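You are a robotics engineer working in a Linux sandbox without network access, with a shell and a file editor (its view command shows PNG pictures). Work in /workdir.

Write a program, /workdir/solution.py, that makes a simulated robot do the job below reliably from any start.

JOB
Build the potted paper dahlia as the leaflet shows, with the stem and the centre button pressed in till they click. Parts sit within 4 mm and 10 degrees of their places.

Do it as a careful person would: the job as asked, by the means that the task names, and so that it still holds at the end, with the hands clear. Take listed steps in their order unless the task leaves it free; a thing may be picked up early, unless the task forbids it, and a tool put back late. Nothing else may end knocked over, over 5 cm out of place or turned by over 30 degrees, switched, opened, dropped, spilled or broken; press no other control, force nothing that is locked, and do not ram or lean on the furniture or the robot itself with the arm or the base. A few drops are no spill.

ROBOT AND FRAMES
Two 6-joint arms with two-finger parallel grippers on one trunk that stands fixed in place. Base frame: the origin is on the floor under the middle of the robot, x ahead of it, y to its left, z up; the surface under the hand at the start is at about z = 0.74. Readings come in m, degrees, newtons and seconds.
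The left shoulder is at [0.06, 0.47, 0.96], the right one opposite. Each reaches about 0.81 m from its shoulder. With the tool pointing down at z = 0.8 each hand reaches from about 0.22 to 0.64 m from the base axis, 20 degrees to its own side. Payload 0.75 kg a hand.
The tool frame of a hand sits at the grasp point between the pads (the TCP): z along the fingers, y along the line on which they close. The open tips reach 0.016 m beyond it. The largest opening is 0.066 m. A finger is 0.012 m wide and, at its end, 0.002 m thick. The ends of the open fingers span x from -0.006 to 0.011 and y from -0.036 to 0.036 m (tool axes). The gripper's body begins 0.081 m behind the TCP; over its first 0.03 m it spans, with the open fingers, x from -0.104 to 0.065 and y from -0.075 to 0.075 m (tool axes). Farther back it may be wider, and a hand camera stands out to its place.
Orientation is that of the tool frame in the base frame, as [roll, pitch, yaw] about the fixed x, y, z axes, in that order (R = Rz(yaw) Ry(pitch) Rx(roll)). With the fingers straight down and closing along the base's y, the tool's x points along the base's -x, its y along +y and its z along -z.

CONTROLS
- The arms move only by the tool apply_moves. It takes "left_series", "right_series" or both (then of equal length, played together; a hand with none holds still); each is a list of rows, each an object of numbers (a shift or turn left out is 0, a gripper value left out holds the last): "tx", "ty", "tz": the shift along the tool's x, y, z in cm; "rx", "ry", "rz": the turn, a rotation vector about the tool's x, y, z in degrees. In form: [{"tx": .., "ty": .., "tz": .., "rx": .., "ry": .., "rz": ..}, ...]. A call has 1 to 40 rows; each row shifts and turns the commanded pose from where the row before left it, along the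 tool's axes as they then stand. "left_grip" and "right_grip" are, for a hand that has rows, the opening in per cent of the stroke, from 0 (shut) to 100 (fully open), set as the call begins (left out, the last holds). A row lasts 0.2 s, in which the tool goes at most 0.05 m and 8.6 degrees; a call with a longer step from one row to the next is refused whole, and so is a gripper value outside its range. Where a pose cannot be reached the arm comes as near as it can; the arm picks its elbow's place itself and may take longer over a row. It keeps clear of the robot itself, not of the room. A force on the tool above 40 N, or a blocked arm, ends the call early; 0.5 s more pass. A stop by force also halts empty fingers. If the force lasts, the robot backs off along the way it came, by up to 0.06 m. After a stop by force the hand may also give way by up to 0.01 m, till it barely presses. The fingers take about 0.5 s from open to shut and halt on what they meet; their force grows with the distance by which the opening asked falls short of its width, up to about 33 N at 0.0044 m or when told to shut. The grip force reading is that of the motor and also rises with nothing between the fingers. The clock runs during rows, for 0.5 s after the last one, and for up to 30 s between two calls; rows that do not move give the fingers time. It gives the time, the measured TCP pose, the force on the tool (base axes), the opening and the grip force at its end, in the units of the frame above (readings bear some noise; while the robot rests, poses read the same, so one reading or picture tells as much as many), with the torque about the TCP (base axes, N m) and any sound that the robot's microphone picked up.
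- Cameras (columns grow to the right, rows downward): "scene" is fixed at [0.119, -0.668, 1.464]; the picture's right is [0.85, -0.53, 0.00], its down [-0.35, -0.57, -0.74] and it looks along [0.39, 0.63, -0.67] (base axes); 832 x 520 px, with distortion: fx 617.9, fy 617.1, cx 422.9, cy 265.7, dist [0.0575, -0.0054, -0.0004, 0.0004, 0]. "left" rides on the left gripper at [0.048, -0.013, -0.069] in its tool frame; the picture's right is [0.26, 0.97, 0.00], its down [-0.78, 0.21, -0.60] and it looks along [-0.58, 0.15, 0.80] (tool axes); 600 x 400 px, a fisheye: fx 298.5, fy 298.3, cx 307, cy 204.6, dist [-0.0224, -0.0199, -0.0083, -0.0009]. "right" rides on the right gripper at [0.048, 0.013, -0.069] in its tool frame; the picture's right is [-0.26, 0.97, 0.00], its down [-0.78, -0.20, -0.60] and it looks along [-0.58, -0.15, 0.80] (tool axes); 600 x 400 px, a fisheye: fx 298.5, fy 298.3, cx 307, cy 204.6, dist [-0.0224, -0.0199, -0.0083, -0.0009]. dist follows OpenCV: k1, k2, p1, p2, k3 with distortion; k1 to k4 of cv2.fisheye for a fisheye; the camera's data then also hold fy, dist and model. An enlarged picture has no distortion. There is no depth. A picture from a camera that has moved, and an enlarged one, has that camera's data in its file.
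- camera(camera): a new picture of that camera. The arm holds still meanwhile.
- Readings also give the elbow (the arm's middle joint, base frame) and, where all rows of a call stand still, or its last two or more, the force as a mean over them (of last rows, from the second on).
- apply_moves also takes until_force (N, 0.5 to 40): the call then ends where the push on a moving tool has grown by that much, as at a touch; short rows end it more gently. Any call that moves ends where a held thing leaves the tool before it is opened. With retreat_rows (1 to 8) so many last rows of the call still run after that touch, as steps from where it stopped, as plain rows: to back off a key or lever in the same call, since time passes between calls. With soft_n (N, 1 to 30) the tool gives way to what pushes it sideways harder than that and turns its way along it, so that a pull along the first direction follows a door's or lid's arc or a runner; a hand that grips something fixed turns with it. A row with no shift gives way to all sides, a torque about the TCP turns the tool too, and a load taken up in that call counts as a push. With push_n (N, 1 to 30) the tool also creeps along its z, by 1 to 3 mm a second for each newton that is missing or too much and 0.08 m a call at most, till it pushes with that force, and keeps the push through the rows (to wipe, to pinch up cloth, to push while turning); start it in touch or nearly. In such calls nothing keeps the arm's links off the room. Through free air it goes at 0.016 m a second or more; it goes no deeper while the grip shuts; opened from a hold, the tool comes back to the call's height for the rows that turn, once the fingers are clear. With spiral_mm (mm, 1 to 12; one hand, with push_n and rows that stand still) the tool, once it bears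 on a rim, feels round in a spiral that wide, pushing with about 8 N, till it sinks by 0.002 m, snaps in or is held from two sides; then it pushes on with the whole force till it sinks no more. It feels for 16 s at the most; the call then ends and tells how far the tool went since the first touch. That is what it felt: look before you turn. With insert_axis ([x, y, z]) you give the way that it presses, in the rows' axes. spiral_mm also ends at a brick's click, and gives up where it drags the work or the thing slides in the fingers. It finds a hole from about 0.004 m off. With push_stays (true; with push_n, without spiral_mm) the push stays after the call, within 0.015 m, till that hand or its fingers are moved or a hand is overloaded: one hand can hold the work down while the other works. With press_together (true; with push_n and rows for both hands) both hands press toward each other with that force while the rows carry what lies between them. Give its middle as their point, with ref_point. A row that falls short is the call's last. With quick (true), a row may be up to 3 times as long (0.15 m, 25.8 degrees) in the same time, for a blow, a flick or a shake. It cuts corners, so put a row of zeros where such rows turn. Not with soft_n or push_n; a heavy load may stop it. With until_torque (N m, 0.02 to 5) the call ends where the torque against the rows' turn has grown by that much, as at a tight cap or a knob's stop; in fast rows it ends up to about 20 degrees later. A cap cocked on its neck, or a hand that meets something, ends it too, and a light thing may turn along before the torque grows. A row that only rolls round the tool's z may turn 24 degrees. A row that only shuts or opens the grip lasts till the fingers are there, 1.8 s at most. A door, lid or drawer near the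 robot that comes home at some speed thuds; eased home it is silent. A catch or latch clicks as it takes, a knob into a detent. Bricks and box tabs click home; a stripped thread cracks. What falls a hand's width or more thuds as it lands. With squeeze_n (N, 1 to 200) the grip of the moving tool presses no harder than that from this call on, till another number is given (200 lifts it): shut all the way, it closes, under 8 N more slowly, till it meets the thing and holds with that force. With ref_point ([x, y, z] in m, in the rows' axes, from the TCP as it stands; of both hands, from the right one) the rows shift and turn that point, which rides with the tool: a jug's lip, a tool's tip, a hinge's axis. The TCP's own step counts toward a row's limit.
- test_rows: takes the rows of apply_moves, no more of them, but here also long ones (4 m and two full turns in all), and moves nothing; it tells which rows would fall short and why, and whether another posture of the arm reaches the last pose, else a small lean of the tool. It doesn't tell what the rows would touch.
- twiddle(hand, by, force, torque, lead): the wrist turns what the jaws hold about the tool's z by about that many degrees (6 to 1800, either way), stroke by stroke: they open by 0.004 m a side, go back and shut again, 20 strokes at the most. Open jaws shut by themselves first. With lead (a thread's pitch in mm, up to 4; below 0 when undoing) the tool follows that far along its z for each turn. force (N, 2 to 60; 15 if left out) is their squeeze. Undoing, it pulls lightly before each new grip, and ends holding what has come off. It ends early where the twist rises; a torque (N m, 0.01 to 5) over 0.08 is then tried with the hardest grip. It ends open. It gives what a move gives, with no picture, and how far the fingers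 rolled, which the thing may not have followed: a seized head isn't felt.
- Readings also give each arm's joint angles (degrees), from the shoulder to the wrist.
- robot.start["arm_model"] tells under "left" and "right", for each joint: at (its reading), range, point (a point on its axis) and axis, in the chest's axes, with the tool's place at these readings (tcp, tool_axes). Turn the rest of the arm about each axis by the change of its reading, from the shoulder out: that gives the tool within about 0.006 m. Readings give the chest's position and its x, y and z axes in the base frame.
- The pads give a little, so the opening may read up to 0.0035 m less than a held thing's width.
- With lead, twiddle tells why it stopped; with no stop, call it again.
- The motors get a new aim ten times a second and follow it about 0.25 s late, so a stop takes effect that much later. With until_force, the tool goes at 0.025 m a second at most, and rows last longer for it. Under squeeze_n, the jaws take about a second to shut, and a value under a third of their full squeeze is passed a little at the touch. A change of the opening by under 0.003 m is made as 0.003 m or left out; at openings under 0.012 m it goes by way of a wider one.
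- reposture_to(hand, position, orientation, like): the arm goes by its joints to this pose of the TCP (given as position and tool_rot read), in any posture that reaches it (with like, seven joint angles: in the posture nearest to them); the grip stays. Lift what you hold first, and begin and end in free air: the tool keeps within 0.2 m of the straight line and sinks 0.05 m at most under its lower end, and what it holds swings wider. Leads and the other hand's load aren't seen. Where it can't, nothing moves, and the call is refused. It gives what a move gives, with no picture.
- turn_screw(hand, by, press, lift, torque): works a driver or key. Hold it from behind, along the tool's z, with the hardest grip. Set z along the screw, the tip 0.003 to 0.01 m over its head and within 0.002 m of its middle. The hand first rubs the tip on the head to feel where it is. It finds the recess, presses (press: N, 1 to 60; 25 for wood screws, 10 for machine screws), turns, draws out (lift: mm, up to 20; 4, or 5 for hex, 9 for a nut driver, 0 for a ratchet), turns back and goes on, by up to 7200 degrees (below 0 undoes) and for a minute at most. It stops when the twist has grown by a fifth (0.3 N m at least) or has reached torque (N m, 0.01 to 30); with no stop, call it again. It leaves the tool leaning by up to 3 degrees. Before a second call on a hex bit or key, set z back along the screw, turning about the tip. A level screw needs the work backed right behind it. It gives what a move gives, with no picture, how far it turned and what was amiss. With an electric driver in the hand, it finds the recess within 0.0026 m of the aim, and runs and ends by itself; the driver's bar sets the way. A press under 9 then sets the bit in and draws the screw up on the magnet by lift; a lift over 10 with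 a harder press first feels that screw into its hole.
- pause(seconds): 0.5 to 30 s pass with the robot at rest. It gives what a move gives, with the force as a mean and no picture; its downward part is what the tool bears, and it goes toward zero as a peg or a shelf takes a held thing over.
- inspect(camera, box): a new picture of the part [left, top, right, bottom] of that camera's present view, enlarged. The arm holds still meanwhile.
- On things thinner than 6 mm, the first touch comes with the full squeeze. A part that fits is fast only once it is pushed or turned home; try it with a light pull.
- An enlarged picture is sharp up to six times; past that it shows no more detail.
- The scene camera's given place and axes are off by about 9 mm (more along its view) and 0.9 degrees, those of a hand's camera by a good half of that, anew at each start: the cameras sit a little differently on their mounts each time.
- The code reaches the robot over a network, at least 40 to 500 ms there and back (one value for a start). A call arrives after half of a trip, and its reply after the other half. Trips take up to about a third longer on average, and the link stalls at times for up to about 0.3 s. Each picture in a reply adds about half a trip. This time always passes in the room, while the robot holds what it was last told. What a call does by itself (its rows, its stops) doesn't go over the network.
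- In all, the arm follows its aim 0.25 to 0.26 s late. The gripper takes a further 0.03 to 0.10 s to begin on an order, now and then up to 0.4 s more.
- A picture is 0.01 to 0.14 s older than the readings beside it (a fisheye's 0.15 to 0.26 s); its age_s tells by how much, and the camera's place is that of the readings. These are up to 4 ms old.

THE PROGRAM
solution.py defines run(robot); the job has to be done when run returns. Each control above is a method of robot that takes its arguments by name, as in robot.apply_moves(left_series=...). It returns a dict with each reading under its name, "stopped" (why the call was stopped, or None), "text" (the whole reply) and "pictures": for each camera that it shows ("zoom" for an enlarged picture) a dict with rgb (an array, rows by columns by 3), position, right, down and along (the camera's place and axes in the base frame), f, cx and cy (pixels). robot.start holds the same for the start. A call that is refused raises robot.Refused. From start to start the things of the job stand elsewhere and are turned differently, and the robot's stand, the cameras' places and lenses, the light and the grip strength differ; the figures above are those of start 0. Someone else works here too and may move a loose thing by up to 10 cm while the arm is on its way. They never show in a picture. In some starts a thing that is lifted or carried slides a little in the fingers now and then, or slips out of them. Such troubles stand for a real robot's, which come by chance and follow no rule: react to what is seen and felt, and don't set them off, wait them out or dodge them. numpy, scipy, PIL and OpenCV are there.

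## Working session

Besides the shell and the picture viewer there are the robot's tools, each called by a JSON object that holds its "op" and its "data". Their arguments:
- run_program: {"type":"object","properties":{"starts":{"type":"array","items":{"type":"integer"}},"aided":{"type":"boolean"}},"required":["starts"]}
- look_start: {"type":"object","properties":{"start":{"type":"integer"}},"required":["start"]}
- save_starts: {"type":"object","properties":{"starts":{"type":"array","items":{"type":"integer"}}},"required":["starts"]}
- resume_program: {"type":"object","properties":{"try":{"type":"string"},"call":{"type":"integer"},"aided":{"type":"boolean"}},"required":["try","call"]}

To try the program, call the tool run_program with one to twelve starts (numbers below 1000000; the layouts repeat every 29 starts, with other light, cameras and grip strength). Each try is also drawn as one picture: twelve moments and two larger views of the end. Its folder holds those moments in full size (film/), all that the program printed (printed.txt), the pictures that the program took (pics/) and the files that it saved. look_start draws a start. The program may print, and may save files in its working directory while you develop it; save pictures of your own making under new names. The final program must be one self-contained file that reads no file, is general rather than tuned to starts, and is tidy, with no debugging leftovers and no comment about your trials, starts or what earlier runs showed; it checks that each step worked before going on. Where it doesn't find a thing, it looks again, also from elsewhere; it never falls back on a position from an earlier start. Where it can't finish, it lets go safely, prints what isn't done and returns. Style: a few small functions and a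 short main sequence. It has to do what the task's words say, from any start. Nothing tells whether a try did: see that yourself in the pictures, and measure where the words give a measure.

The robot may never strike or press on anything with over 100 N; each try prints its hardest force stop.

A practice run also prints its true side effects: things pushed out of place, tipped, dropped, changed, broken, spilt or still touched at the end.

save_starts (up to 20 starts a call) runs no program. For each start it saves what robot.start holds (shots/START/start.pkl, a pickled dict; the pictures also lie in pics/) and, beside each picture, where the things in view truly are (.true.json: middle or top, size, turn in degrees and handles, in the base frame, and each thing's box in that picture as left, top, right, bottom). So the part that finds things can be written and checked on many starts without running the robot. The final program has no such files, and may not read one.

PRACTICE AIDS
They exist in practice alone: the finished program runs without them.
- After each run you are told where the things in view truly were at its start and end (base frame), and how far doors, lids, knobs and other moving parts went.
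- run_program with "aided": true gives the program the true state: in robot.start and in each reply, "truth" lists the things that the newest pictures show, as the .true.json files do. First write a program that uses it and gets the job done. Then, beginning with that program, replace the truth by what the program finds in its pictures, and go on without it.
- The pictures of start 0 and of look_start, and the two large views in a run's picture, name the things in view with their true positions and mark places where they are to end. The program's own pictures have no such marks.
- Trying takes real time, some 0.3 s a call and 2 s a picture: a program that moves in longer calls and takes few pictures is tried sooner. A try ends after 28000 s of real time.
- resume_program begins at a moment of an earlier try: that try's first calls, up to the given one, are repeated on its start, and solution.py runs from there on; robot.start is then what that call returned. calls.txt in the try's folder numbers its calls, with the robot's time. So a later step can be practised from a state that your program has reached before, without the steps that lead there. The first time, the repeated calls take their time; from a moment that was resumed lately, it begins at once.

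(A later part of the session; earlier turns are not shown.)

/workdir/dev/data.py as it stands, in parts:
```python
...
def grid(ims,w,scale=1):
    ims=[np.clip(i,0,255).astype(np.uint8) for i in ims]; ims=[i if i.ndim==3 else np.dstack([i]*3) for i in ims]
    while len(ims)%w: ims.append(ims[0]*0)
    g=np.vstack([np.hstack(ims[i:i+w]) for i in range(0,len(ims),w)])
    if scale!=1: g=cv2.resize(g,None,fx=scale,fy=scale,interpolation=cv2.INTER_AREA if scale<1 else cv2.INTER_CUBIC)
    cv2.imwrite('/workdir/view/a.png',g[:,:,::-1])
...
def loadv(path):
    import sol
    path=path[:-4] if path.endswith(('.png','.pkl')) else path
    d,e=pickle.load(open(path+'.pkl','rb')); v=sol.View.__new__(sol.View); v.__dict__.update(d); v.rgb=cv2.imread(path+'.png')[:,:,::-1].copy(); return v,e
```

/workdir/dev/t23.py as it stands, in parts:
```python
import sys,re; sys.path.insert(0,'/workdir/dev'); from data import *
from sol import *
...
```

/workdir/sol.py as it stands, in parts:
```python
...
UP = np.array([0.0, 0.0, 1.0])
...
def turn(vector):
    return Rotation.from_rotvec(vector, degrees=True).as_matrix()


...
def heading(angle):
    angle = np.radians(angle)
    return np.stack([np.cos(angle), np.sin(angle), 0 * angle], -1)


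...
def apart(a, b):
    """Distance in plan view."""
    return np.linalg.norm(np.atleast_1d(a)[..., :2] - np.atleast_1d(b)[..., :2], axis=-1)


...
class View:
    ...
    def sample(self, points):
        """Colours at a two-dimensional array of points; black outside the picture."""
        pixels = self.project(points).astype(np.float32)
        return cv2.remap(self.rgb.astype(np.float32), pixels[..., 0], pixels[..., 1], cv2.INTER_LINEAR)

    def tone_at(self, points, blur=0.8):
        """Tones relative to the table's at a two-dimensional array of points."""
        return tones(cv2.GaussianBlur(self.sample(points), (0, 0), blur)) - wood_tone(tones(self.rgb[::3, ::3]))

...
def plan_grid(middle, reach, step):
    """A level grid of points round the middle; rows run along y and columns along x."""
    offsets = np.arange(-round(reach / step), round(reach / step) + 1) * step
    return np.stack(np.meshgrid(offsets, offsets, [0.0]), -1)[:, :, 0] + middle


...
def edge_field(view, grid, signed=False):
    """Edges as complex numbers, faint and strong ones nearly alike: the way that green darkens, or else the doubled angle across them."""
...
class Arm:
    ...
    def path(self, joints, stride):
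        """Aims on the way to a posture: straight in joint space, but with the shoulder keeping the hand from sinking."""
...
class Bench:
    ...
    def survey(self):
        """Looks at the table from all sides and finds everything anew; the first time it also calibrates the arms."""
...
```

```bash
cd /workdir && cat > dev/t25.py <<'EOF'
import sys,time; sys.path.insert(0,'/workdir/dev'); from data import *
from sol import *
np.set_printoptions(precision=2,suppress=True,linewidth=200)
def roundness(views, grid):
    fields, weights = 0, 0
    for view in views:
        weight = (apart(grid, view.eye) < 0.9 * (view.eye - grid[0, 0])[2])
        if weight.any():
            weight = weight & view.sample(grid).any(axis=-1)
            fields, weights = fields + weight * edge_field(view, grid), weights + weight
    offsets = plan_grid(np.zeros(3), 0.012, 0.001); r = apart(offsets, 0)
    ring = ((r > 0.003) & (r < 0.0105)) / (r + 1e-3)
    kernel = ring / ring.sum() * np.exp(2j * np.arctan2(offsets[..., 1], offsets[..., 0]))
    field = fields / np.maximum(weights, 3) + 0j * grid[..., 0]
    return sum(cv2.filter2D(part(field), -1, part(kernel)) for part in (np.real, np.imag))
for d in sys.argv[1:]:
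    fs=sorted(glob.glob(f'runs/{d}/v/*survey.pkl'))[-18:]; vs=[loadv(p)[0] for p in fs]
    pot=np.array([float(x) for x in [l for l in open(f'runs/{d}/out.txt') if ' survey [' in l][-1].split('[')[1].split(']')[0].split()]); t=time.time(); peaks=[]
    for middle,reach,heights in ((np.array([0.43,0.06]),0.4,np.arange(0.75,0.79,0.005)),(pot[:2],0.09,np.arange(0.79,0.98,0.005))):
        for h in heights:
            g=plan_grid(np.r_[middle,h],reach,0.001)[:, (150 if reach>0.2 else 0):(-150 if reach>0.2 else None)]; s=roundness(vs,g)
            m=(s==cv2.dilate(s,np.ones((15,15))))&(s>0.25); peaks+=[(x,p) for x,p in zip(s[m],g[m])]
    peaks.sort(key=lambda p:-p[0]); out=[]
    for s,p in peaks:
        if all(apart(p,q)>0.015 for _,q in out): out.append((s,p))
    print(d,'%.0fs'%(time.time()-t),'pot',pot)
    for s,p in out[:17]:
        near=sorted(vs,key=lambda v:apart(v.eye,p))[:7]
        tone=np.median([np.median(v.tone_at(p+np.array([0.0065,0.007])[:,None,None]*heading(np.arange(0,360,15.)),0.3).reshape(-1,3),axis=0) for v in near if v.sample(p[None,None]).any()],axis=0)
        print('  %.2f'%s,(p*1000).round().astype(int),tone)
EOF
(python dev/t25.py 026_start1 028_start8 > /tmp/a.txt & python dev/t25.py 028_start1 > /tmp/b.txt; wait); cat /tmp/a.txt /tmp/b.txt
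```

```text
026_start1 27s pot [0.46 0.02 0.79]
  1.84 [472  56 935] [ 0.27 -0.05 -0.09]
  1.69 [276 -56 750] [0.07 1.17 0.01]
  1.46 [ 501 -124  750] [ 0.06 -0.04  0.12]
  1.40 [449 147 750] [-0.06 -0.1   0.05]
  1.28 [529 130 755] [ 0.22  0.08 -0.84]
  1.07 [568   7 775] [ 0.06  0.03 -0.18]
  0.93 [416  53 905] [ 0.59 -0.37 -1.04]
  0.86 [425  35 930] [ 0.5  -0.4  -0.38]
  0.83 [436 -21 905] [ 1.04 -0.71 -1.26]
  0.81 [680  16 760] [ 0.25 -0.25 -0.56]
  0.79 [438  73 900] [ 0.54 -0.13 -0.88]
  0.79 [510  65 950] [ 0.03  0.01 -0.23]
  0.76 [416  -2 905] [ 0.87 -0.6  -1.05]
  0.74 [452  82 935] [ 0.26 -0.03 -0.06]
  0.74 [680   0 760] [ 0.27 -0.26 -0.72]
  0.73 [453 -22 920] [ 0.9  -0.6  -1.03]
  0.73 [501  45 975] [ 0.02 -0.23 -0.17]
028_start8 27s pot [0.38 0.09 0.79]
  1.79 [472  77 755] [-0.19  0.2  -0.51]
  1.74 [499 187 750] [ 0.24 -0.06 -0.04]
  1.68 [296 -28 755] [-0.19  0.25 -0.47]
  1.67 [ 344 -166  750] [ 0.41 -0.4  -0.29]
  1.66 [567  38 750] [0.07 1.21 0.04]
  1.62 [378  91 785] [-0.12 -0.23  0.24]
  1.52 [379  23 760] [-0.15  0.12 -0.38]
  1.51 [404 209 750] [ 0.23  0.06 -0.86]
  1.48 [364 317 750] [ 0.96 -0.7  -1.14]
  1.44 [ 598 -148  750] [ 0.73 -0.6  -0.64]
  1.33 [ 385 -270  750] [ 0.08 -0.05  0.1 ]
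  1.23 [622 278 750] [-0.38  0.35 -0.49]
  1.19 [ 500 -162  750] [-0.37  0.4  -0.46]
  1.00 [669 142 775] [ 0.06  0.11 -0.42]
  0.94 [370 -29 750] [-0.   -0.11 -0.9 ]
  0.93 [517 285 750] [-0.42  0.53 -0.71]
  0.92 [535 277 750] [-0.41  0.55 -0.67]
028_start1 28s pot [0.46 0.02 0.79]
  1.71 [ 375 -190  750] [ 0.36 -0.37 -0.26]
  1.67 [464  24 785] [-0.12 -0.23  0.26]
  1.64 [415  99 770] [ 1.02 -0.75 -1.23]
  1.63 [277 -56 750] [0.07 1.15 0.02]
  1.62 [529 130 755] [ 0.21  0.08 -0.76]
  1.60 [502 165 760] [-0.14  0.13 -0.21]
  1.56 [ 499 -131  750] [ 0.04 -0.04  0.15]
  1.55 [270  -7 755] [-0.22  0.29 -0.48]
  1.48 [248 -84 760] [-0.16  0.11 -0.36]
  1.48 [ 621 -247  750] [ 0.68 -0.56 -0.63]
  1.47 [431 171 750] [-0.06 -0.1   0.15]
  1.29 [478 239 750] [ 0.25 -0.05 -0.16]
  1.26 [588 198 750] [-0.33  0.34 -0.47]
  1.18 [265  78 750] [-0.47  0.44 -0.5 ]
  1.09 [250  78 750] [-0.37  0.49 -0.65]
  1.05 [262  61 750] [-0.3   0.44 -0.77]
  1.04 [ 475 -246  750] [-0.38  0.35 -0.48]
```

```bash
cd /workdir && cat > dev/t26.py <<'EOF'
import sys,time; sys.path.insert(0,'/workdir/dev'); from data import *
from sol import *
np.set_printoptions(precision=2,suppress=True,linewidth=200)
def ring_score(field, step, radii, order=2):
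    offsets = plan_grid(np.zeros(3), max(radii) + 4 * step, step)
    ring = sum(np.exp(-0.5 * ((apart(offsets, 0) - radius) / (1.3 * step)) ** 2) / radius for radius in radii)
    kernel = ring / ring.sum() * np.exp(1j * order * np.arctan2(offsets[..., 1], offsets[..., 0]))
    return sum(cv2.filter2D(part(field), -1, part(kernel)) for part in (np.real, np.imag))
def fit(views, p, hub, step=0.0004):
    views=[v for v in views if apart(v.eye,p)<1.1*(v.eye-p)[2] and v.sample(p[None,None]).any()]
    out=[]
    flat=plan_grid(np.zeros(3),hub+0.005,step)
    for x,y in product(range(-40,41,8),repeat=2):
        if np.hypot(x,y)>45: continue
        best=0
        for dz in (-0.003,-0.001,0.001,0.003):
            g=p+dz*UP+flat@turn((x,y,0)).T
            s=ring_score(sum(edge_field(v,g) for v in views)/len(views),step,(0.0047,hub)); n=len(s)//2; s=s[n-7:n+8,n-7:n+8]
            best=max(best,s.max())
        out.append((best,x,y))
    out=np.array(out); w=np.maximum(out[:,0]-0.95*out[:,0].max(),0)
    return len(views),out[:,0].max(),w@out[:,1:]/w.sum()
for d,ps in (('026_start1',[(472,56,935,9),(501,-124,750,9),(449,147,750,9),(276,-56,750,10.9),(416,53,905,9),(568,7,775,9)]),('028_start1',[(415,99,770,9),(431,171,750,9),(375,-190,750,9),(265,78,750,9),(250,78,750,9),(588,198,750,8),(621,-247,750,9)])):
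    vs=[loadv(p)[0] for p in sorted(glob.glob(f'runs/{d}/v/*survey.pkl'))[-18:]]
    for p in ps:
        t=time.time(); p=np.array(p)/1000; print(d,p[:3],*fit(vs,p[:3],p[3]),'%.1fs'%(time.time()-t))
EOF
python dev/t26.py
```

```text
026_start1 [0.47 0.06 0.94] 7 1.7777607440948486 [-21.05   2.46] 3.0s
026_start1 [ 0.5  -0.12  0.75] 14 1.3612020015716553 [-5.52  3.2 ] 5.3s
026_start1 [0.45 0.15 0.75] 13 1.2837579250335693 [-0.03 -3.04] 5.0s
026_start1 [ 0.28 -0.06  0.75] 17 1.4053070545196533 [-1.14 -1.49] 7.3s
026_start1 [0.42 0.05 0.91] 10 0.5804917216300964 [8.85 4.5 ] 3.9s
026_start1 [0.57 0.01 0.78] 13 0.8987960815429688 [5.59 1.3 ] 4.7s
028_start1 [0.41 0.1  0.77] 14 1.511937141418457 [-23.2  -18.44] 5.0s
028_start1 [0.43 0.17 0.75] 13 1.480485200881958 [ 20.65 -24.74] 4.8s
028_start1 [ 0.38 -0.19  0.75] 13 1.612800121307373 [-2.88 -0.77] 4.6s
028_start1 [0.27 0.08 0.75] 16 1.016005039215088 [-1.84 -3.44] 5.7s
028_start1 [0.25 0.08 0.75] 16 0.8103014230728149 [-2.35  9.15] 5.6s
028_start1 [0.59 0.2  0.75] 12 1.242340087890625 [-2.59  2.84] 3.8s
028_start1 [ 0.62 -0.25  0.75] 9 1.3620615005493164 [0.03 3.55] 3.2s
```

```bash
cd /workdir && ls && wc -l src/*.py && cat src/00_head.py src/05_kit.py src/10_geometry.py src/20_view.py
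```

```text
__pycache__
dev
pics
runs
shots
sol.py
solution.py
src
start0
view
   15 src/00_head.py
   31 src/05_kit.py
   98 src/10_geometry.py
   71 src/20_view.py
  148 src/30_find.py
   91 src/35_fine.py
  185 src/40_arm.py
   60 src/50_calibrate.py
   85 src/60_plan.py
  183 src/70_bench.py
  333 src/80_steps.py
   54 src/90_main.py
 1354 total
"""Builds the potted paper dahlia.

Each hand works with its camera on top, so that it looks straight down past the fingertips.
The arms first calibrate themselves on the parts that lie on the table. Then the stem is planted,
the rings are taken by their hubs and threaded on in the leaflet's order and turn, and the button
is pressed on. Lengths are in metres and angles in degrees.
"""
from collections import namedtuple
from itertools import product

import cv2
import numpy as np
from scipy.optimize import least_squares
from scipy.spatial.transform import Rotation

# ---------------------------------------------------------------- the kit

TABLE = 0.74
PLASTER, SOIL = TABLE + 0.047, TABLE + 0.05  # the top of the pot's filling, and where the first layer rests
STEM_RADIUS, STEM_FLAT, STEM_LENGTH, STEM_DEPTH = 0.00395, 0.00243, 0.221, 0.0315
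STEM_TOP = PLASTER + STEM_LENGTH - STEM_DEPTH
BORE, BORE_MOUTH, POT_MOUTH = 0.0044, 0.005, 0.0059  # radii

# length, width: outline seen from above; rim: its height; hub: radius; pinch: height to grip at;
# tips: how many leaves or petals; turn: of a tip against the large leaves, as in the leaflet
Part = namedtuple("Part", "colour length width rim hub height pinch tips turn", defaults=(0, 0.0))
PARTS = {
    "pot": Part("white", 0.080, 0.080, 0.047, POT_MOUTH, 0.047, 0.0),
    "felt disc": Part("grey", 0.054, 0.054, 0.0055, 0.0268, 0.011, 0.002),
    "sleeve": Part("green", 0.012, 0.013, 0.010, 0.007, 0.020, 0.007),
    "large leaves": Part("green", 0.152, 0.039, 0.007, 0.008, 0.012, 0.004, 2, 0.0),
    "small leaves": Part("green", 0.109, 0.029, 0.007, 0.008, 0.012, 0.004, 2, 90.0),
    "calyx": Part("green", 0.044, 0.046, 0.007, 0.009, 0.012, 0.004, 5, 0.0),
    "crimson ring": Part("pink", 0.121, 0.120, 0.009, 0.009, 0.010, 0.002, 12, 0.0),
    "dark pink ring": Part("pink", 0.106, 0.104, 0.011, 0.009, 0.010, 0.0025, 12, 15.0),
    "rose pink ring": Part("pink", 0.092, 0.088, 0.014, 0.009, 0.010, 0.003, 10, 0.0),
    "coral ring": Part("coral", 0.078, 0.076, 0.015, 0.009, 0.010, 0.003, 10, 18.0),
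    "peach ring": Part("peach", 0.064, 0.062, 0.016, 0.009, 0.010, 0.0035, 8, 0.0),
    "cream ring": Part("cream", 0.050, 0.048, 0.016, 0.009, 0.010, 0.004, 8, 22.5),
    "stamen ring": Part("yellow", 0.022, 0.025, 0.007, 0.0109, 0.009, 0.0015),
    "button": Part("brown", 0.015, 0.016, 0.009, 0.009, 0.018, 0.006),
}
ORDER = ["felt disc", "sleeve", "large leaves", "sleeve", "small leaves", "sleeve", "calyx", "crimson ring", "dark pink ring",
         "rose pink ring", "coral ring", "peach ring", "cream ring", "stamen ring", "button"]


# ---------------------------------------------------------------- geometry

SIDE = {"left": -1.0, "right": 1.0}
UPPER_ARM, ELBOW_OFFSET, FOREARM, HAND = 0.3, 0.06, 0.2996, 0.1997
JOINT_LOW = np.array([-175, -104, 14, -175, 2, -175])
JOINT_HIGH = np.array([175, 71, 178, 175, 126, 175])
SLACK = np.array([5, 1.7, 10, 45, 14, 4])  # what a plan leaves free of these ranges
UP = np.array([0.0, 0.0, 1.0])


def frame(position=(0, 0, 0), rotation=None):
    pose = np.eye(4)
    pose[:3, 3] = position
    if rotation is not None:
        pose[:3, :3] = rotation
    return pose


def turn(vector):
    return Rotation.from_rotvec(vector, degrees=True).as_matrix()


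def turn_of(rotation):
    return Rotation.from_matrix(rotation).as_rotvec(degrees=True)


def about_y(angle):
    c, s = np.cos(np.radians(angle)), np.sin(np.radians(angle))
    return np.array([[c, 0, s], [0, 1, 0], [-s, 0, c]])


def about_z(angle):
    c, s = np.cos(np.radians(angle)), np.sin(np.radians(angle))
    return np.array([[c, -s, 0], [s, c, 0], [0, 0, 1]])


def apply(pose, points):
    return np.asarray(points) @ pose[:3, :3].T + pose[:3, 3]


def raised(pose, height):
    return frame(height * UP) @ pose


def unit(vector):
    return vector / np.linalg.norm(vector, axis=-1, keepdims=True)


def bearing(vector):
    return np.degrees(np.arctan2(vector[1], vector[0]))


def heading(angle):
    angle = np.radians(angle)
    return np.stack([np.cos(angle), np.sin(angle), 0 * angle], -1)


def wrap(angle, period=360.0):
    return (angle + period / 2) % period - period / 2


def apart(a, b):
    """Distance in plan view."""
    return np.linalg.norm(np.atleast_1d(a)[..., :2] - np.atleast_1d(b)[..., :2], axis=-1)


def hand_rotation(azimuth, tilt):
    """Fingers lean from straight down toward the azimuth and close level; the camera is on top."""
    return about_z(azimuth) @ about_y(180 - tilt) @ about_z(180)


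def shoulder(hand):
    return np.array([0.06, -0.47 * SIDE[hand], 0.96])


def forward(hand, q):
    """Tool pose and elbow position of the nominal arm."""
    side = SIDE[hand]
    upper = about_z(side * q[0]) @ about_y(q[1])
    elbow = shoulder(hand) + upper @ (ELBOW_OFFSET, 0, UPPER_ARM)
    fore = upper @ about_y(q[2])
    tool = fore @ about_z(side * q[3]) @ about_y(q[4]) @ about_z(side * q[5])
    return frame(elbow + fore[:, 2] * FOREARM + tool[:, 2] * HAND, tool), elbow


def inverse(hand, pose):
    """Joint angles of the nominal arm for a tool pose; the elbow is straight if that is too far."""
    side = SIDE[hand]
    wrist = pose[:3, 3] - pose[:3, 2] * HAND - shoulder(hand)
    upper, skew = np.hypot(UPPER_ARM, ELBOW_OFFSET), np.arctan2(ELBOW_OFFSET, UPPER_ARM)
    cosine = np.clip((wrist @ wrist - upper ** 2 - FOREARM ** 2) / (2 * upper * FOREARM), -1, 1)
    bend = np.arccos(cosine)
    lean = np.arctan2(np.hypot(*wrist[:2]), wrist[2]) - np.arctan2(FOREARM * np.sin(bend), upper + FOREARM * cosine)
    m = (about_z(bearing(wrist)) @ about_y(np.degrees(lean + bend))).T @ pose[:3, :3]
    return np.array([side * bearing(wrist), np.degrees(lean - skew), np.degrees(bend + skew), side * bearing(m[:, 2]),
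                     np.degrees(np.arccos(np.clip(m[2, 2], -1, 1))), side * bearing((-m[2, 0], m[2, 1]))])


# ---------------------------------------------------------------- pictures

class View:
    """A picture with its camera's lens and pose, and the pose of the hand that took it."""

    def __init__(self, picture, pose=None, hand=None):
        self.rgb, self.hand = picture["rgb"], hand
        left, _, right = np.linalg.svd(np.array([picture["right"], picture["down"], picture["along"]]).T)
        self.pose = frame(picture["position"], left @ right) if pose is None else pose
        self.focal = np.array([picture["f"], picture.get("fy", picture["f"])])
        self.middle = np.array([picture["cx"], picture["cy"]])
        self.fisheye = np.asarray(picture["dist"]) if picture.get("model") == "fisheye" else None

    @property
    def eye(self):
        return self.pose[:3, 3]

    def project(self, points):
        local = (np.asarray(points) - self.eye) @ self.pose[:3, :3]
        if self.fisheye is None:
            return local[..., :2] / np.maximum(local[..., 2:], 1e-6) * self.focal + self.middle
        radius = np.linalg.norm(local[..., :2], axis=-1, keepdims=True) + 1e-12
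        angle = np.minimum(np.arctan2(radius, local[..., 2:]), 1.2)
        return local[..., :2] / radius * self._bent(angle) * self.focal + self.middle

    def ray(self, pixels):
        flat = (np.asarray(pixels, float) - self.middle) / self.focal
        radius = np.linalg.norm(flat, axis=-1, keepdims=True) + 1e-12
        angle = np.arctan(radius) if self.fisheye is None else radius.copy()
        for _ in range(0 if self.fisheye is None else 12):
            angle += radius - self._bent(angle)
        return np.concatenate([flat / radius * np.sin(angle), np.cos(angle)], -1) @ self.pose[:3, :3].T

    def at_height(self, pixels, height):
        ray = self.ray(pixels)
        return self.eye + ray * (height - self.eye[2]) / ray[..., 2:]

    def sample(self, points):
        """Colours at a two-dimensional array of points; black outside the picture."""
        pixels = self.project(points).astype(np.float32)
        return cv2.remap(self.rgb.astype(np.float32), pixels[..., 0], pixels[..., 1], cv2.INTER_LINEAR)

    def tone_at(self, points, blur=0.8):
        """Tones relative to the table's at a two-dimensional array of points."""
        return tones(cv2.GaussianBlur(self.sample(points), (0, 0), blur)) - wood_tone(tones(self.rgb[::3, ::3]))

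    def _bent(self, angle):
        return angle * (1 + angle ** 2 * np.polyval(self.fisheye[::-1], angle ** 2))


def plan_grid(middle, reach, step):
    """A level grid of points round the middle; rows run along y and columns along x."""
    offsets = np.arange(-round(reach / step), round(reach / step) + 1) * step
    return np.stack(np.meshgrid(offsets, offsets, [0.0]), -1)[:, :, 0] + middle


def tones(rgb):
    """Logarithms of red over green, green over blue, and green."""
    logs = np.log(rgb + 4.0)
    return np.stack([logs[..., 0] - logs[..., 1], logs[..., 1] - logs[..., 2], logs[..., 1]], -1)


def wood_tone(tone):
    """The tone of the table, which is most of what is bright and yellowish."""
    flat = tone.reshape(-1, 3)
    flat = flat[(flat[:, 0] > 0) & (flat[:, 0] < 0.4) & (flat[:, 1] > 0.17) & (flat[:, 1] < 0.65) & (flat[:, 2] > 4.1)]
    if len(flat) < 200:
        return np.array([0.18, 0.34, 5.15])
    return np.median(flat[flat[:, 2] > np.percentile(flat[:, 2], 85) - 0.6], axis=0)
```

```bash
cd /workdir && cat src/30_find.py
```

```text
# ---------------------------------------------------------------- finding things on the table

Sighting = namedtuple("Sighting", "name position turn view whole")
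Thing = namedtuple("Thing", "name position turn votes")
PLAN_STEP = 0.001


def colour_masks(tone):
    """Where each colour of the kit is, from tones relative to the table's."""
    red, yellow, light = tone[..., 0], tone[..., 1], tone[..., 2]
    warm, rich = red - 0.8 * yellow, red + yellow
    return {
        "wood": (abs(warm) < 0.1) & (rich > -0.22) & (rich < 0.6) & (light > -1.0),
        "green": (red < -0.15) & (yellow > -0.1) & (warm < -0.2) & (light > -2.8),
        "yellow": (red > -0.15) & (yellow > 0.45) & (light > -1.1),
        "pink": (red > 0.15) & (yellow < -0.17) & (warm > 0.33),
        "coral": (warm > 0.15) & (yellow > -0.25) & (light > -1.0),
        "brown": (warm > 0.08) & (rich > 0.04) & (light < -0.2),
        "grey": (warm > 0.02) & (warm < 0.3) & (rich < 0.08) & (light < -0.35) & (light > -1.6),
        "white": (rich < -0.2) & (light > -0.25),
    }


def outlines(mask, seam):
    """The outer outlines of a mask's blobs, after closing its seams."""
    mask = cv2.morphologyEx(mask.astype(np.uint8), cv2.MORPH_CLOSE, cv2.getStructuringElement(cv2.MORPH_ELLIPSE, (seam, seam)))
    return [c for c in cv2.findContours(mask, cv2.RETR_LIST, cv2.CHAIN_APPROX_NONE)[0] if cv2.contourArea(c, True) < -80]


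def surroundings(outline, mask):
    """The share of a band round an outline that lies in the mask."""
    left, top, width, height = cv2.boundingRect(outline)
    if min(left, top) < 8 or max(left + width, top + height) > len(mask) - 8:
        return 0.0
    band = np.zeros((height + 16, width + 16), np.uint8)
    for thickness, value in ((13, 1), (7, 0), (-1, 0)):
        cv2.drawContours(band, [outline], 0, value, thickness, offset=(8 - left, 8 - top))
    return mask[top - 8:top + height + 8, left - 8:left + width + 8][band > 0].mean()


def coloured_things(view, grid, masks):
    """Parts that stand out by their colour, told apart by their size."""
    for colour in masks.keys() & {part.colour for part in PARTS.values()}:
        for outline in outlines(masks[colour], 7 if colour == "green" else 3):
            moments = cv2.moments(outline)
            spot = grid[0, 0] + np.array([moments["m10"], moments["m01"], 0]) / moments["m00"] * PLAN_STEP
            width, length = np.sort(cv2.minAreaRect(outline)[1]) * PLAN_STEP
            slant = apart(spot, view.eye) / (view.eye[2] - spot[2])
            fits = []
            for name, part in PARTS.items():
                scale = (view.eye[2] - TABLE - part.rim) / (view.eye[2] - spot[2])
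                stretch = 1.5 * part.rim * slant if part.length < 0.06 else 0.0
                misfit = max(abs(length * scale - part.length - stretch) / (0.1 * part.length + 0.005),
                             abs(width * scale - part.width) / (0.1 * part.width + 0.005))
                if part.colour == colour and misfit < 1 and moments["m00"] * PLAN_STEP ** 2 > 0.45 * length * width:
                    fits.append((misfit, name, view.eye + (spot - view.eye) * scale))
            if fits and slant < 1.3:
                _, name, position = min(fits)
                clear = surroundings(outline, ~masks["white"] if name == "pot" else masks["wood"])
                axis = 0.5 * bearing((moments["mu20"] - moments["mu02"], 2 * moments["mu11"]))
                if clear > 0.7:
                    yield Sighting(name, position, axis, view, clear > 0.93)


def pale_rings(view, grid, tone, masks):
    """The peach and cream rings are nearly the table's colour, so they are found by their bright hubs."""
    radius = apart(plan_grid(np.zeros(3), 0.046, PLAN_STEP), 0)
    bore, hub, foot = (((radius >= low) & (radius < high)).astype(np.float32) for low, high in ((0, 0.003), (0.005, 0.0075), (0.009, 0.012)))
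    light, half = np.ascontiguousarray(tone[..., 2]), len(radius) // 2
    bore, hub, foot = (cv2.filter2D(light, -1, band[half - 12:half + 13, half - 12:half + 13] / band.sum()) for band in (bore, hub, foot))
    score = np.minimum(0.5 * (hub - bore), hub - foot + 0.02)
    peaks = (score > 0.05) & (score == cv2.dilate(score, np.ones((21, 21)))) & (hub > -0.5)
    for row, column in np.argwhere(peaks[half:-half, half:-half]):
        window = np.s_[row:row + len(radius), column:column + len(radius)]
        petals, table = (radius > 0.012) & (radius < 0.019), (radius > 0.038) & (radius < 0.046) & masks["wood"][window]
        foreign = (masks["green"] | masks["yellow"])[window][radius < 0.019].any() or np.percentile(light[window][petals], 10) < -1.0
        if table.sum() > 1500 and not foreign:
            red, yellow, _ = np.median(tone[window][petals], axis=0) - np.median(tone[window][table], axis=0)
            warm, rich = red - 0.8 * yellow, red + yellow
            name = "peach ring" if 0.045 < warm < 0.19 and rich > -0.05 else "cream ring" if abs(warm) < 0.04 and rich < -0.03 else None
            if name:
                yield Sighting(name, grid[row + half, column + half], 0.0, view, False)


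def sightings(view):
    """The parts that a picture shows on the table."""
    grid = plan_grid(np.r_[view.eye[:2], TABLE + 0.01], min(0.45, 1.5 * (view.eye[2] - TABLE)), PLAN_STEP)
    tone = view.tone_at(grid)
    masks = colour_masks(tone)
    return [*coloured_things(view, grid, masks), *pale_rings(view, grid, tone, masks)]


def gather(seen):
    """The things that sightings agree on, best seen first; their positions are the middles of their tops."""
    seen, things = sorted(seen, key=lambda s: not s.whole), []
    while seen:
        groups = [[s for s in seen if s.name == seed.name and apart(s.position, seed.position) < 0.011] for seed in seen]
        group = max(groups, key=lambda g: sum(1 + s.whole for s in g))
        best = [s for s in group if s.whole == group[0].whole]
        part, top = PARTS[group[0].name], np.r_[np.median([s.position[:2] for s in best], axis=0), TABLE + PARTS[group[0].name].height]
        turns = np.array([petal_turn(s.view, np.r_[s.position[:2], top[2]], part) if part.tips > 2 else s.turn for s in best])
        mean_turn = np.degrees(np.angle(np.exp(1j * np.radians(part.tips * turns)).sum())) / max(part.tips, 1)
        things.append(Thing(group[0].name, top, mean_turn, sum(1 + s.whole for s in group)))
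        seen = [s for s in seen if apart(s.position, top) > 0.5 * part.width + 0.006]
    return things


def votes_for(colour, views, grid):
    """How many of the views show that colour at each point of the grid."""
    return sum(colour_masks(view.tone_at(grid, 0.3))[colour].astype(np.float32) for view in views)


def table_outline(views):
    """The outline of the table's free top."""
    grid = plan_grid(np.array([0.45, 0.05, TABLE]), 0.5, 0.004)
    seeing = sum(view.sample(grid).any(axis=-1).astype(int) for view in views)
    outline = max(outlines(votes_for("wood", views, grid) >= np.maximum(0.5 * seeing, 2), 3), key=cv2.contourArea)
    return grid[outline[..., 1], outline[..., 0], :2].astype(np.float32)


def find_upright_stem(views, middle, reach, heights):
    """Points of the stem at these heights, where views from different places all show green; None if there is none."""
    grid = plan_grid(np.r_[middle[:2], 0], reach, 0.002)
    votes = np.array([votes_for("green", views, grid + height * UP) for height in heights])
    score = cv2.GaussianBlur(np.min([cv2.dilate(v, np.ones((3, 3))) for v in votes], axis=0), (0, 0), 1.5)
    near = apart(grid, grid.reshape(-1, 3)[score.argmax()]) < 0.011
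    weights = [np.maximum(v[near] - 0.6 * v[near].max(), 0) for v in votes]
    if score.max() < 1.7:
        return None
    return np.array([w @ grid[near] / w.sum() + height * UP for w, height in zip(weights, heights)])


def leaflet_columns(views):
    """The leaning leaflet as upright columns (x, y, radius, top), from the line where wood turns to white."""
    grid = plan_grid(np.array([0.65, 0.05, TABLE]), 0.42, 0.006)
    white, wood = votes_for("white", views, grid), votes_for("wood", views, grid)
    slope = np.stack(np.gradient((white - wood) / (white + wood + 1))[::-1], -1).reshape(-1, 2)
    points, edges = grid.reshape(-1, 3), []
    for angle in range(-48, 49, 3):
        rise = np.maximum(slope @ heading(angle)[:2], 0) ** 2
        lines = (points @ heading(angle) / 0.01 + 100).astype(int)
        on = lines == np.bincount(lines, rise).argmax()
        edges.append((rise[on].sum(), angle, rise[on] @ points[on] / (rise[on].sum() + 1e-9)))
    _, angle, middle = max(edges)
    return np.array([[*(middle + (back + 0.012) * heading(angle) + along * heading(angle + 90))[:2], 0.014, TABLE + 1.73 * (back + 0.012)]
                     for back in np.arange(0, 0.15, 0.02) for along in np.arange(-0.24, 0.25, 0.02)])
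```

```bash
cd /workdir && cat src/35_fine.py src/40_arm.py
```

```text
# ---------------------------------------------------------------- close looks

def edge_field(view, grid, signed=False):
    """Edges as complex numbers, faint and strong ones nearly alike: the way that green darkens, or else the doubled angle across them."""
    logs = cv2.GaussianBlur(np.log(view.sample(grid) + 8.0), (0, 0), 1.5 if signed else 1.2)
    slope = cv2.Sobel(logs, -1, 1, 0, scale=1 / 8) + 1j * cv2.Sobel(logs, -1, 0, 1, scale=1 / 8)
    if signed:
        strength = abs(slope[..., 1]) + 1e-9
        return -slope[..., 1] / strength * np.minimum(np.log1p(strength / 0.01), 1.5)
    field = (slope ** 2).sum(axis=-1)
    strength = np.sqrt(abs(field)) + 1e-9
    return field / strength ** 2 * np.log1p(strength / 0.015)


def find_circles(view, middle, reach, radii, through=(), bright=False):
    """The centre of level concentric circles near a point, at its height, and how well they show.
    With through, only what is seen through bore openings at these points counts; with bright, only a bright disc."""
    step = 0.0001 if reach + max(radii) < 0.026 else 0.0002
    grid = plan_grid(middle, reach + max(radii) + 6 * step, step)
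    field = edge_field(view, grid, bright)
    for opening in through:
        field *= apart(view.eye + (grid - view.eye) * (opening - view.eye)[2] / (middle - view.eye)[2], opening) < BORE - 0.0004
    offsets = plan_grid(np.zeros(3), max(radii) + 5 * step, step)
    ring = sum(np.exp(-0.5 * ((apart(offsets, 0) - radius) / (1.3 * step)) ** 2) / radius for radius in radii)
    kernel = ring / ring.sum() * np.exp((1j if bright else 2j) * np.arctan2(offsets[..., 1], offsets[..., 0]))
    score = sum(cv2.matchTemplate(part(field).astype(np.float32), part(kernel).astype(np.float32), cv2.TM_CCORR) for part in (np.real, np.imag))
    row, column = np.array(np.unravel_index(score.argmax(), score.shape)) + len(offsets) // 2
    return grid[row, column], score.max()


def hub_circles(part):
    return (part.hub,) if part is PARTS["button"] else (BORE, BORE_MOUTH, part.hub)


def find_hub(view, part, guess, reach, depth):
    """The middle of a hub's top, whose distance is told by its apparent size, and how well it shows."""
    rises = np.arange(-depth, depth + 1e-6, 0.001)
    fits = [find_circles(view, guess + (view.eye - guess) * rise / (view.eye - guess)[2], reach, hub_circles(part)) for rise in rises]
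    scores = np.array([score for _, score in fits])
    weights = np.maximum(scores - 0.93 * scores.max(), 1e-9)
    return weights @ np.array([middle for middle, _ in fits]) / weights.sum(), scores.max()


def petal_turn(view, top, part, facing=0.0, spread=180.0):
    """The bearing of a petal's tip, from the slant of the petals' flanks within a spread of bearings."""
    bearings = facing + np.arange(-spread, spread, 1.0)
    radii = np.linspace(0.37, 0.53, 20)[:, None, None] * (part.length + 0.003)
    points = top + (part.rim - part.height) * UP + radii * heading(bearings)
    warm = view.tone_at(points) @ (1, -0.8, 0)
    own = np.median(warm[0])
    near = cv2.dilate((abs(warm - own) < 0.07 + 0.1 * abs(own)).astype(np.uint8), np.ones((3, 5)))
    slant = (edge_field(view, points).imag * near)[2:].sum(axis=0)
    return np.degrees(np.angle(-1j * slant @ np.exp(1j * np.radians(part.tips * bearings)))) / part.tips


def leaf_turn(view, top, part, guess):
    """The bearing of a pair of leaves near a guess, at which their flanks have green inside and none outside."""
    shares, bearings = np.linspace(0.3, 0.49, 20), guess + np.arange(-90, 270, 0.5)
    points = top + (part.rim - part.height) * UP + shares[:, None, None] * part.length * heading(bearings)
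    green = cv2.GaussianBlur(colour_masks(view.tone_at(points))["green"].astype(np.float32), (15, 1), 3)
    flanks = np.round(240 * (0.512 - shares)).astype(int)
    score = sum(np.roll(rise, flank) - np.roll(rise, -flank) for rise, flank in zip(np.gradient(green, axis=1), flanks))
    return bearings[120 + (score[120:240] + score[480:600]).argmax()]


def turned_by(view, top, part, guess):
    """How far a part below the hand is turned from a guess."""
    found = leaf_turn(view, top, part, guess) if part.tips == 2 else petal_turn(view, top, part, bearing(view.hand[:3, 2]), 60)
    return wrap(found - guess, 360 / part.tips)


def trace_stem(view, low, high, reach):
    """The ends of a stretch of the stem, sought beside a line, with its apparent width and how well it shows."""
    step, along = 0.0001, np.linspace(0, 1, 60)[:, None]
    across = unit(np.cross(high - low, low - view.eye))
    offsets = np.arange(-reach - 0.006, reach + 0.006, step)
    tone = tones(cv2.GaussianBlur(view.sample((low + along * (high - low))[:, None] + offsets[:, None] * across), (0, 0), 1.0))
    columns, leans = np.arange(len(offsets)), np.arange(-80, 81)
    sheared = np.clip(columns + np.round(leans[:, None, None] * (along - 0.5)).astype(int), 0, len(offsets) - 1)
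    green, slope = (image[np.arange(len(along))[:, None], sheared].mean(axis=1)
                    for image in (np.clip(-tone[..., 0] / 0.15, 0, 1), np.clip(np.gradient(tone[..., 2], axis=1), -0.25, 0.25)))
    band = cv2.blur(green, (71, 1)) - cv2.blur(green, (121, 1))
    lean, column = np.unravel_index(band.argmax(), band.shape)
    edges = []
    for side in (-1, 1):
        near = (abs(columns - column - side * STEM_RADIUS / step) < 9) * (abs(leans - leans[lean]) < 12)[:, None]
        row, edge = np.unravel_index((side * slope * near).argmax(), near.shape)
        edges.append(offsets[edge] + np.array([-0.5, 0.5]) * leans[row] * step)
    return np.array([low, high]) + np.mean(edges, axis=0)[:, None] * across, np.mean(edges[1] - edges[0]), band.max() / 0.41


# ---------------------------------------------------------------- the arms

PINCH = np.array([-0.002, 0.0, 0.016])  # the fingertips' lowest corner, in tool axes
FULL_OPENING = 0.066
TRAVEL = 1.025  # the height for long moves
SAG = np.array([0.0, 0.95, 0.55, 0.0, 0.1, 0.0])  # how far the joints usually hang from their aims
FRICTION = np.array([0.15, 0.65, 0.45, 0.2, 0.25, 0.3])  # and how far they trail them on top of that
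SOFTNESS = np.degrees(1 / np.array([100, 350, 305, 53, 90, 50]))  # degrees that they give for a newton metre


class Mishap(Exception):
    """A step did not work out."""


class Arm:
    """One arm with its calibration. Its poses are true poses of the tool's axes at the pinch point."""

    reply = None  # the newest readings, which hold both arms

    def __init__(self, robot, hand):
        self.robot, self.hand = robot, hand
        self.offsets, self.base, self.mount = np.zeros(6), np.eye(4), np.eye(4)
        Arm.reply = robot.start
        self.aim, self.lag, self.drift = self.joints, SAG, np.zeros(3)
        self.focus = np.zeros(3)  # the point, in the hand's axes, that short moves steer
        self.origin = None  # the pose in which it took what it holds
        self.snaps = 0
        self.camera = np.linalg.inv(self.read_pose) @ View(robot.start["pictures"][hand]).pose

    def reading(self, name):
        return self.reply[f"{self.hand}_{name}"]

    @property
    def read_pose(self):
        return frame(self.reading("position"), Rotation.from_euler("xyz", self.reading("tool_rot"), degrees=True).as_matrix())

    @property
    def joints(self):
        return inverse(self.hand, self.read_pose)

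    @property
    def pose(self):
        return self.pose_at(self.joints)

    def pose_at(self, joints):
        return self.base @ forward(self.hand, joints + self.offsets)[0] @ frame(PINCH)

    def camera_at(self, joints):
        return self.pose_at(joints) @ frame(-PINCH) @ self.mount @ self.camera

    def joints_for(self, pose):
        return inverse(self.hand, np.linalg.inv(self.base) @ pose @ frame(-PINCH)) - self.offsets

    def solve(self, pose, slack):
        """Joint readings for a pose; None if it is out of reach or within the slack of a joint's end."""
        joints = self.joints_for(pose)
        return joints if np.all((joints > JOINT_LOW + slack) & (joints < JOINT_HIGH - slack)) else None

    def reach(self, pose):
        """Joint readings for a pose, or for one close by if it is just out of reach."""
        joints = np.clip(self.joints_for(pose), JOINT_LOW + 1.5, JOINT_HIGH - 0.5)
        if np.linalg.norm((self.pose_at(joints) - pose)[:3, 3]) > 0.03:
            raise Mishap(f"the {self.hand} arm does not reach there")
        return joints

    def above(self, pose, height):
        """The pose so much higher, with the hand leaning outward as far as it takes to keep the elbow bent."""
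        for lean in np.arange(0, max(1, 53 - np.degrees(np.arccos(-pose[2, 2]))), 3):
            higher = frame(pose[:3, 3] + height * UP, turn(lean * unit(np.cross(pose[:3, 2], UP))) @ pose[:3, :3])
            if self.joints_for(higher)[2] > 21 + 50 * height:
                break
        return higher

    def play(self, aims, **options):
        """Sends the arm through joint aims, a row for each."""
        poses = [forward(self.hand, joints)[0] for joints in [self.aim, *aims]]
        steps = [np.linalg.inv(a) @ b for a, b in zip(poses, poses[1:])]
        rows = [dict(zip(("tx", "ty", "tz", "rx", "ry", "rz"), np.r_[100 * s[:3, 3], turn_of(s[:3, :3])].tolist())) for s in steps]
        self.aim = aims[-1]
        for first in range(0, len(rows), 40):
            Arm.reply = self.robot.apply_moves(**{f"{self.hand}_series": rows[first:first + 40]}, **options)
            dbg_reply(self)
            self.snaps += "snap" in str(self.reply.get("heard"))
            if self.reply["stopped"]:
                self.reset(self.joints)
                raise Mishap(f"the {self.hand} arm was stopped")

    def path(self, joints, stride):
        """Aims on the way to a posture: straight in joint space, but with the shoulder keeping the hand from sinking."""
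        for count in range(1, 200):
            aims = np.linspace(self.aim, joints, count + 1)
            places = np.array([forward(self.hand, q)[0][:3, 3] for q in aims])
            sinking = np.linspace(places[0, 2], places[-1, 2], count + 1) - places[:, 2]
            aims[:, 1] -= np.degrees(np.maximum(sinking, 0) / apart(places, shoulder(self.hand)))
            poses = [forward(self.hand, q)[0] for q in aims]
            if all(np.linalg.norm((b - a)[:3, 3]) < stride and np.trace(a[:3, :3].T @ b[:3, :3]) > 2.98 for a, b in zip(poses, poses[1:])):
                return aims[1:]

    def reset(self, joints):
        """Goes to a posture by the robot's own means, after which the commanded pose is known again."""
        self.aim, self.lag, self.drift = joints - SAG, SAG, np.zeros(3)
        pose = forward(self.hand, self.aim)[0]
        angles = Rotation.from_matrix(pose[:3, :3]).as_euler("xyz", degrees=True)
        Arm.reply = self.robot.reposture_to(hand=self.hand, position=pose[:3, 3].tolist(), orientation=angles.tolist(),
                                            like=np.insert(self.aim, 2, 0.0).tolist())

    def swing(self, pose):
        """A long move through free air, slower with something in the hand."""
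        joints = self.reach(pose)
        self.play([*self.path(joints - SAG, 0.045 if self.origin is None else 0.02), joints - SAG])
        self.reset(joints)

    def step(self, pose, push=0.0):
        """A short move, with a downward push in newtons, that allows for the drift seen so far and learns from its miss."""
        joints = self.reach(frame(-self.drift) @ pose)
        levers = np.array([(self.pose_at(joints + nudge) - self.pose_at(joints))[2, 3] for nudge in 0.01 * np.eye(6)]) / np.radians(0.01)
        self.play(self.path(joints - self.lag - push * levers * SOFTNESS, 0.02))
        self.drift = self.drift + 0.3 * self.miss(pose)
        dbg_step(self, pose)

    def miss(self, pose):
        return apply(self.pose - pose, self.focus)

    def lead(self, start, end):
        """Has the aims run ahead of the joints by their friction, for moves in this direction."""
        self.lag = SAG - FRICTION * np.clip((self.reach(end) - self.reach(start)) / 0.3, -1, 1)

    def lower(self, pose):
        """Comes straight down on a pose in ever shorter steps, unless it is held up; gives the miss."""
        height = (self.pose - pose)[2, 3]
        self.lead(raised(pose, 0.02), pose)
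        while height > 0:
            height -= height if height < 0.0025 else np.clip(0.33 * height, 0.0017, 0.06)
            self.step(self.above(pose, height))
            if (self.pose - pose)[2, 3] > height + 0.014:
                break
        return self.miss(pose)

    def lift(self, pose, height):
        """Goes straight up from a pose, slowly at first."""
        self.lead(pose, raised(pose, 0.02))
        self.drift[2] = min(self.drift[2], 0.002)
        for rise in (0.004, 0.01, 0.02, 0.04, 0.08, 0.14, 0.2):
            if (self.pose - pose)[2, 3] < rise < 0.8 * height:
                self.step(self.above(pose, rise))
        self.step(self.above(pose, height))

    def press(self, travel):
        """Pushes straight down, harder and harder, until something snaps or the hand has sunk that far."""
        start, snaps = self.pose, self.snaps
        for push in np.arange(1.5, 29, 1.5):
            self.step(raised(start, (self.pose - start)[2, 3]), push)
            if self.snaps > snaps or (start - self.pose)[2, 3] > travel:
                break
        self.drift[2] = 0.0
        self.step(raised(start, (self.pose - start)[2, 3]))

    def grip(self, opening, **options):
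        self.play([self.aim] * 2, **{f"{self.hand}_grip": min(100.0, 100 * opening / FULL_OPENING)}, **options)

    def release(self, opening):
        """Opens the fingers and goes straight up."""
        pose, self.origin, self.focus = self.pose, None, np.zeros(3)
        self.grip(opening)
        self.lift(pose, TRAVEL - pose[2, 3])

    def joints_in(self, picture):
        return inverse(self.hand, View(picture).pose @ np.linalg.inv(self.camera))

    def view_of(self, picture):
        joints = self.joints_in(picture)
        return View(picture, self.camera_at(joints), self.pose_at(joints))

    def look(self):
        return self.view_of(self.robot.camera(camera=self.hand)["pictures"][self.hand])

    def zoom(self, point, reach):
        """An enlarged picture of the surroundings of a point."""
        view = View(self.robot.start["pictures"][self.hand], self.camera_at(self.joints))
        half = np.clip(reach / np.linalg.norm(point - view.eye) * view.focal[0], 50, 190)
        middle = np.clip(view.project(point), half, np.array(view.rgb.shape[1::-1]) - half)
        box = np.r_[middle - half, middle + half].round().astype(int).tolist()
        return self.view_of(self.robot.inspect(camera=self.hand, box=box)["pictures"]["zoom"])
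```

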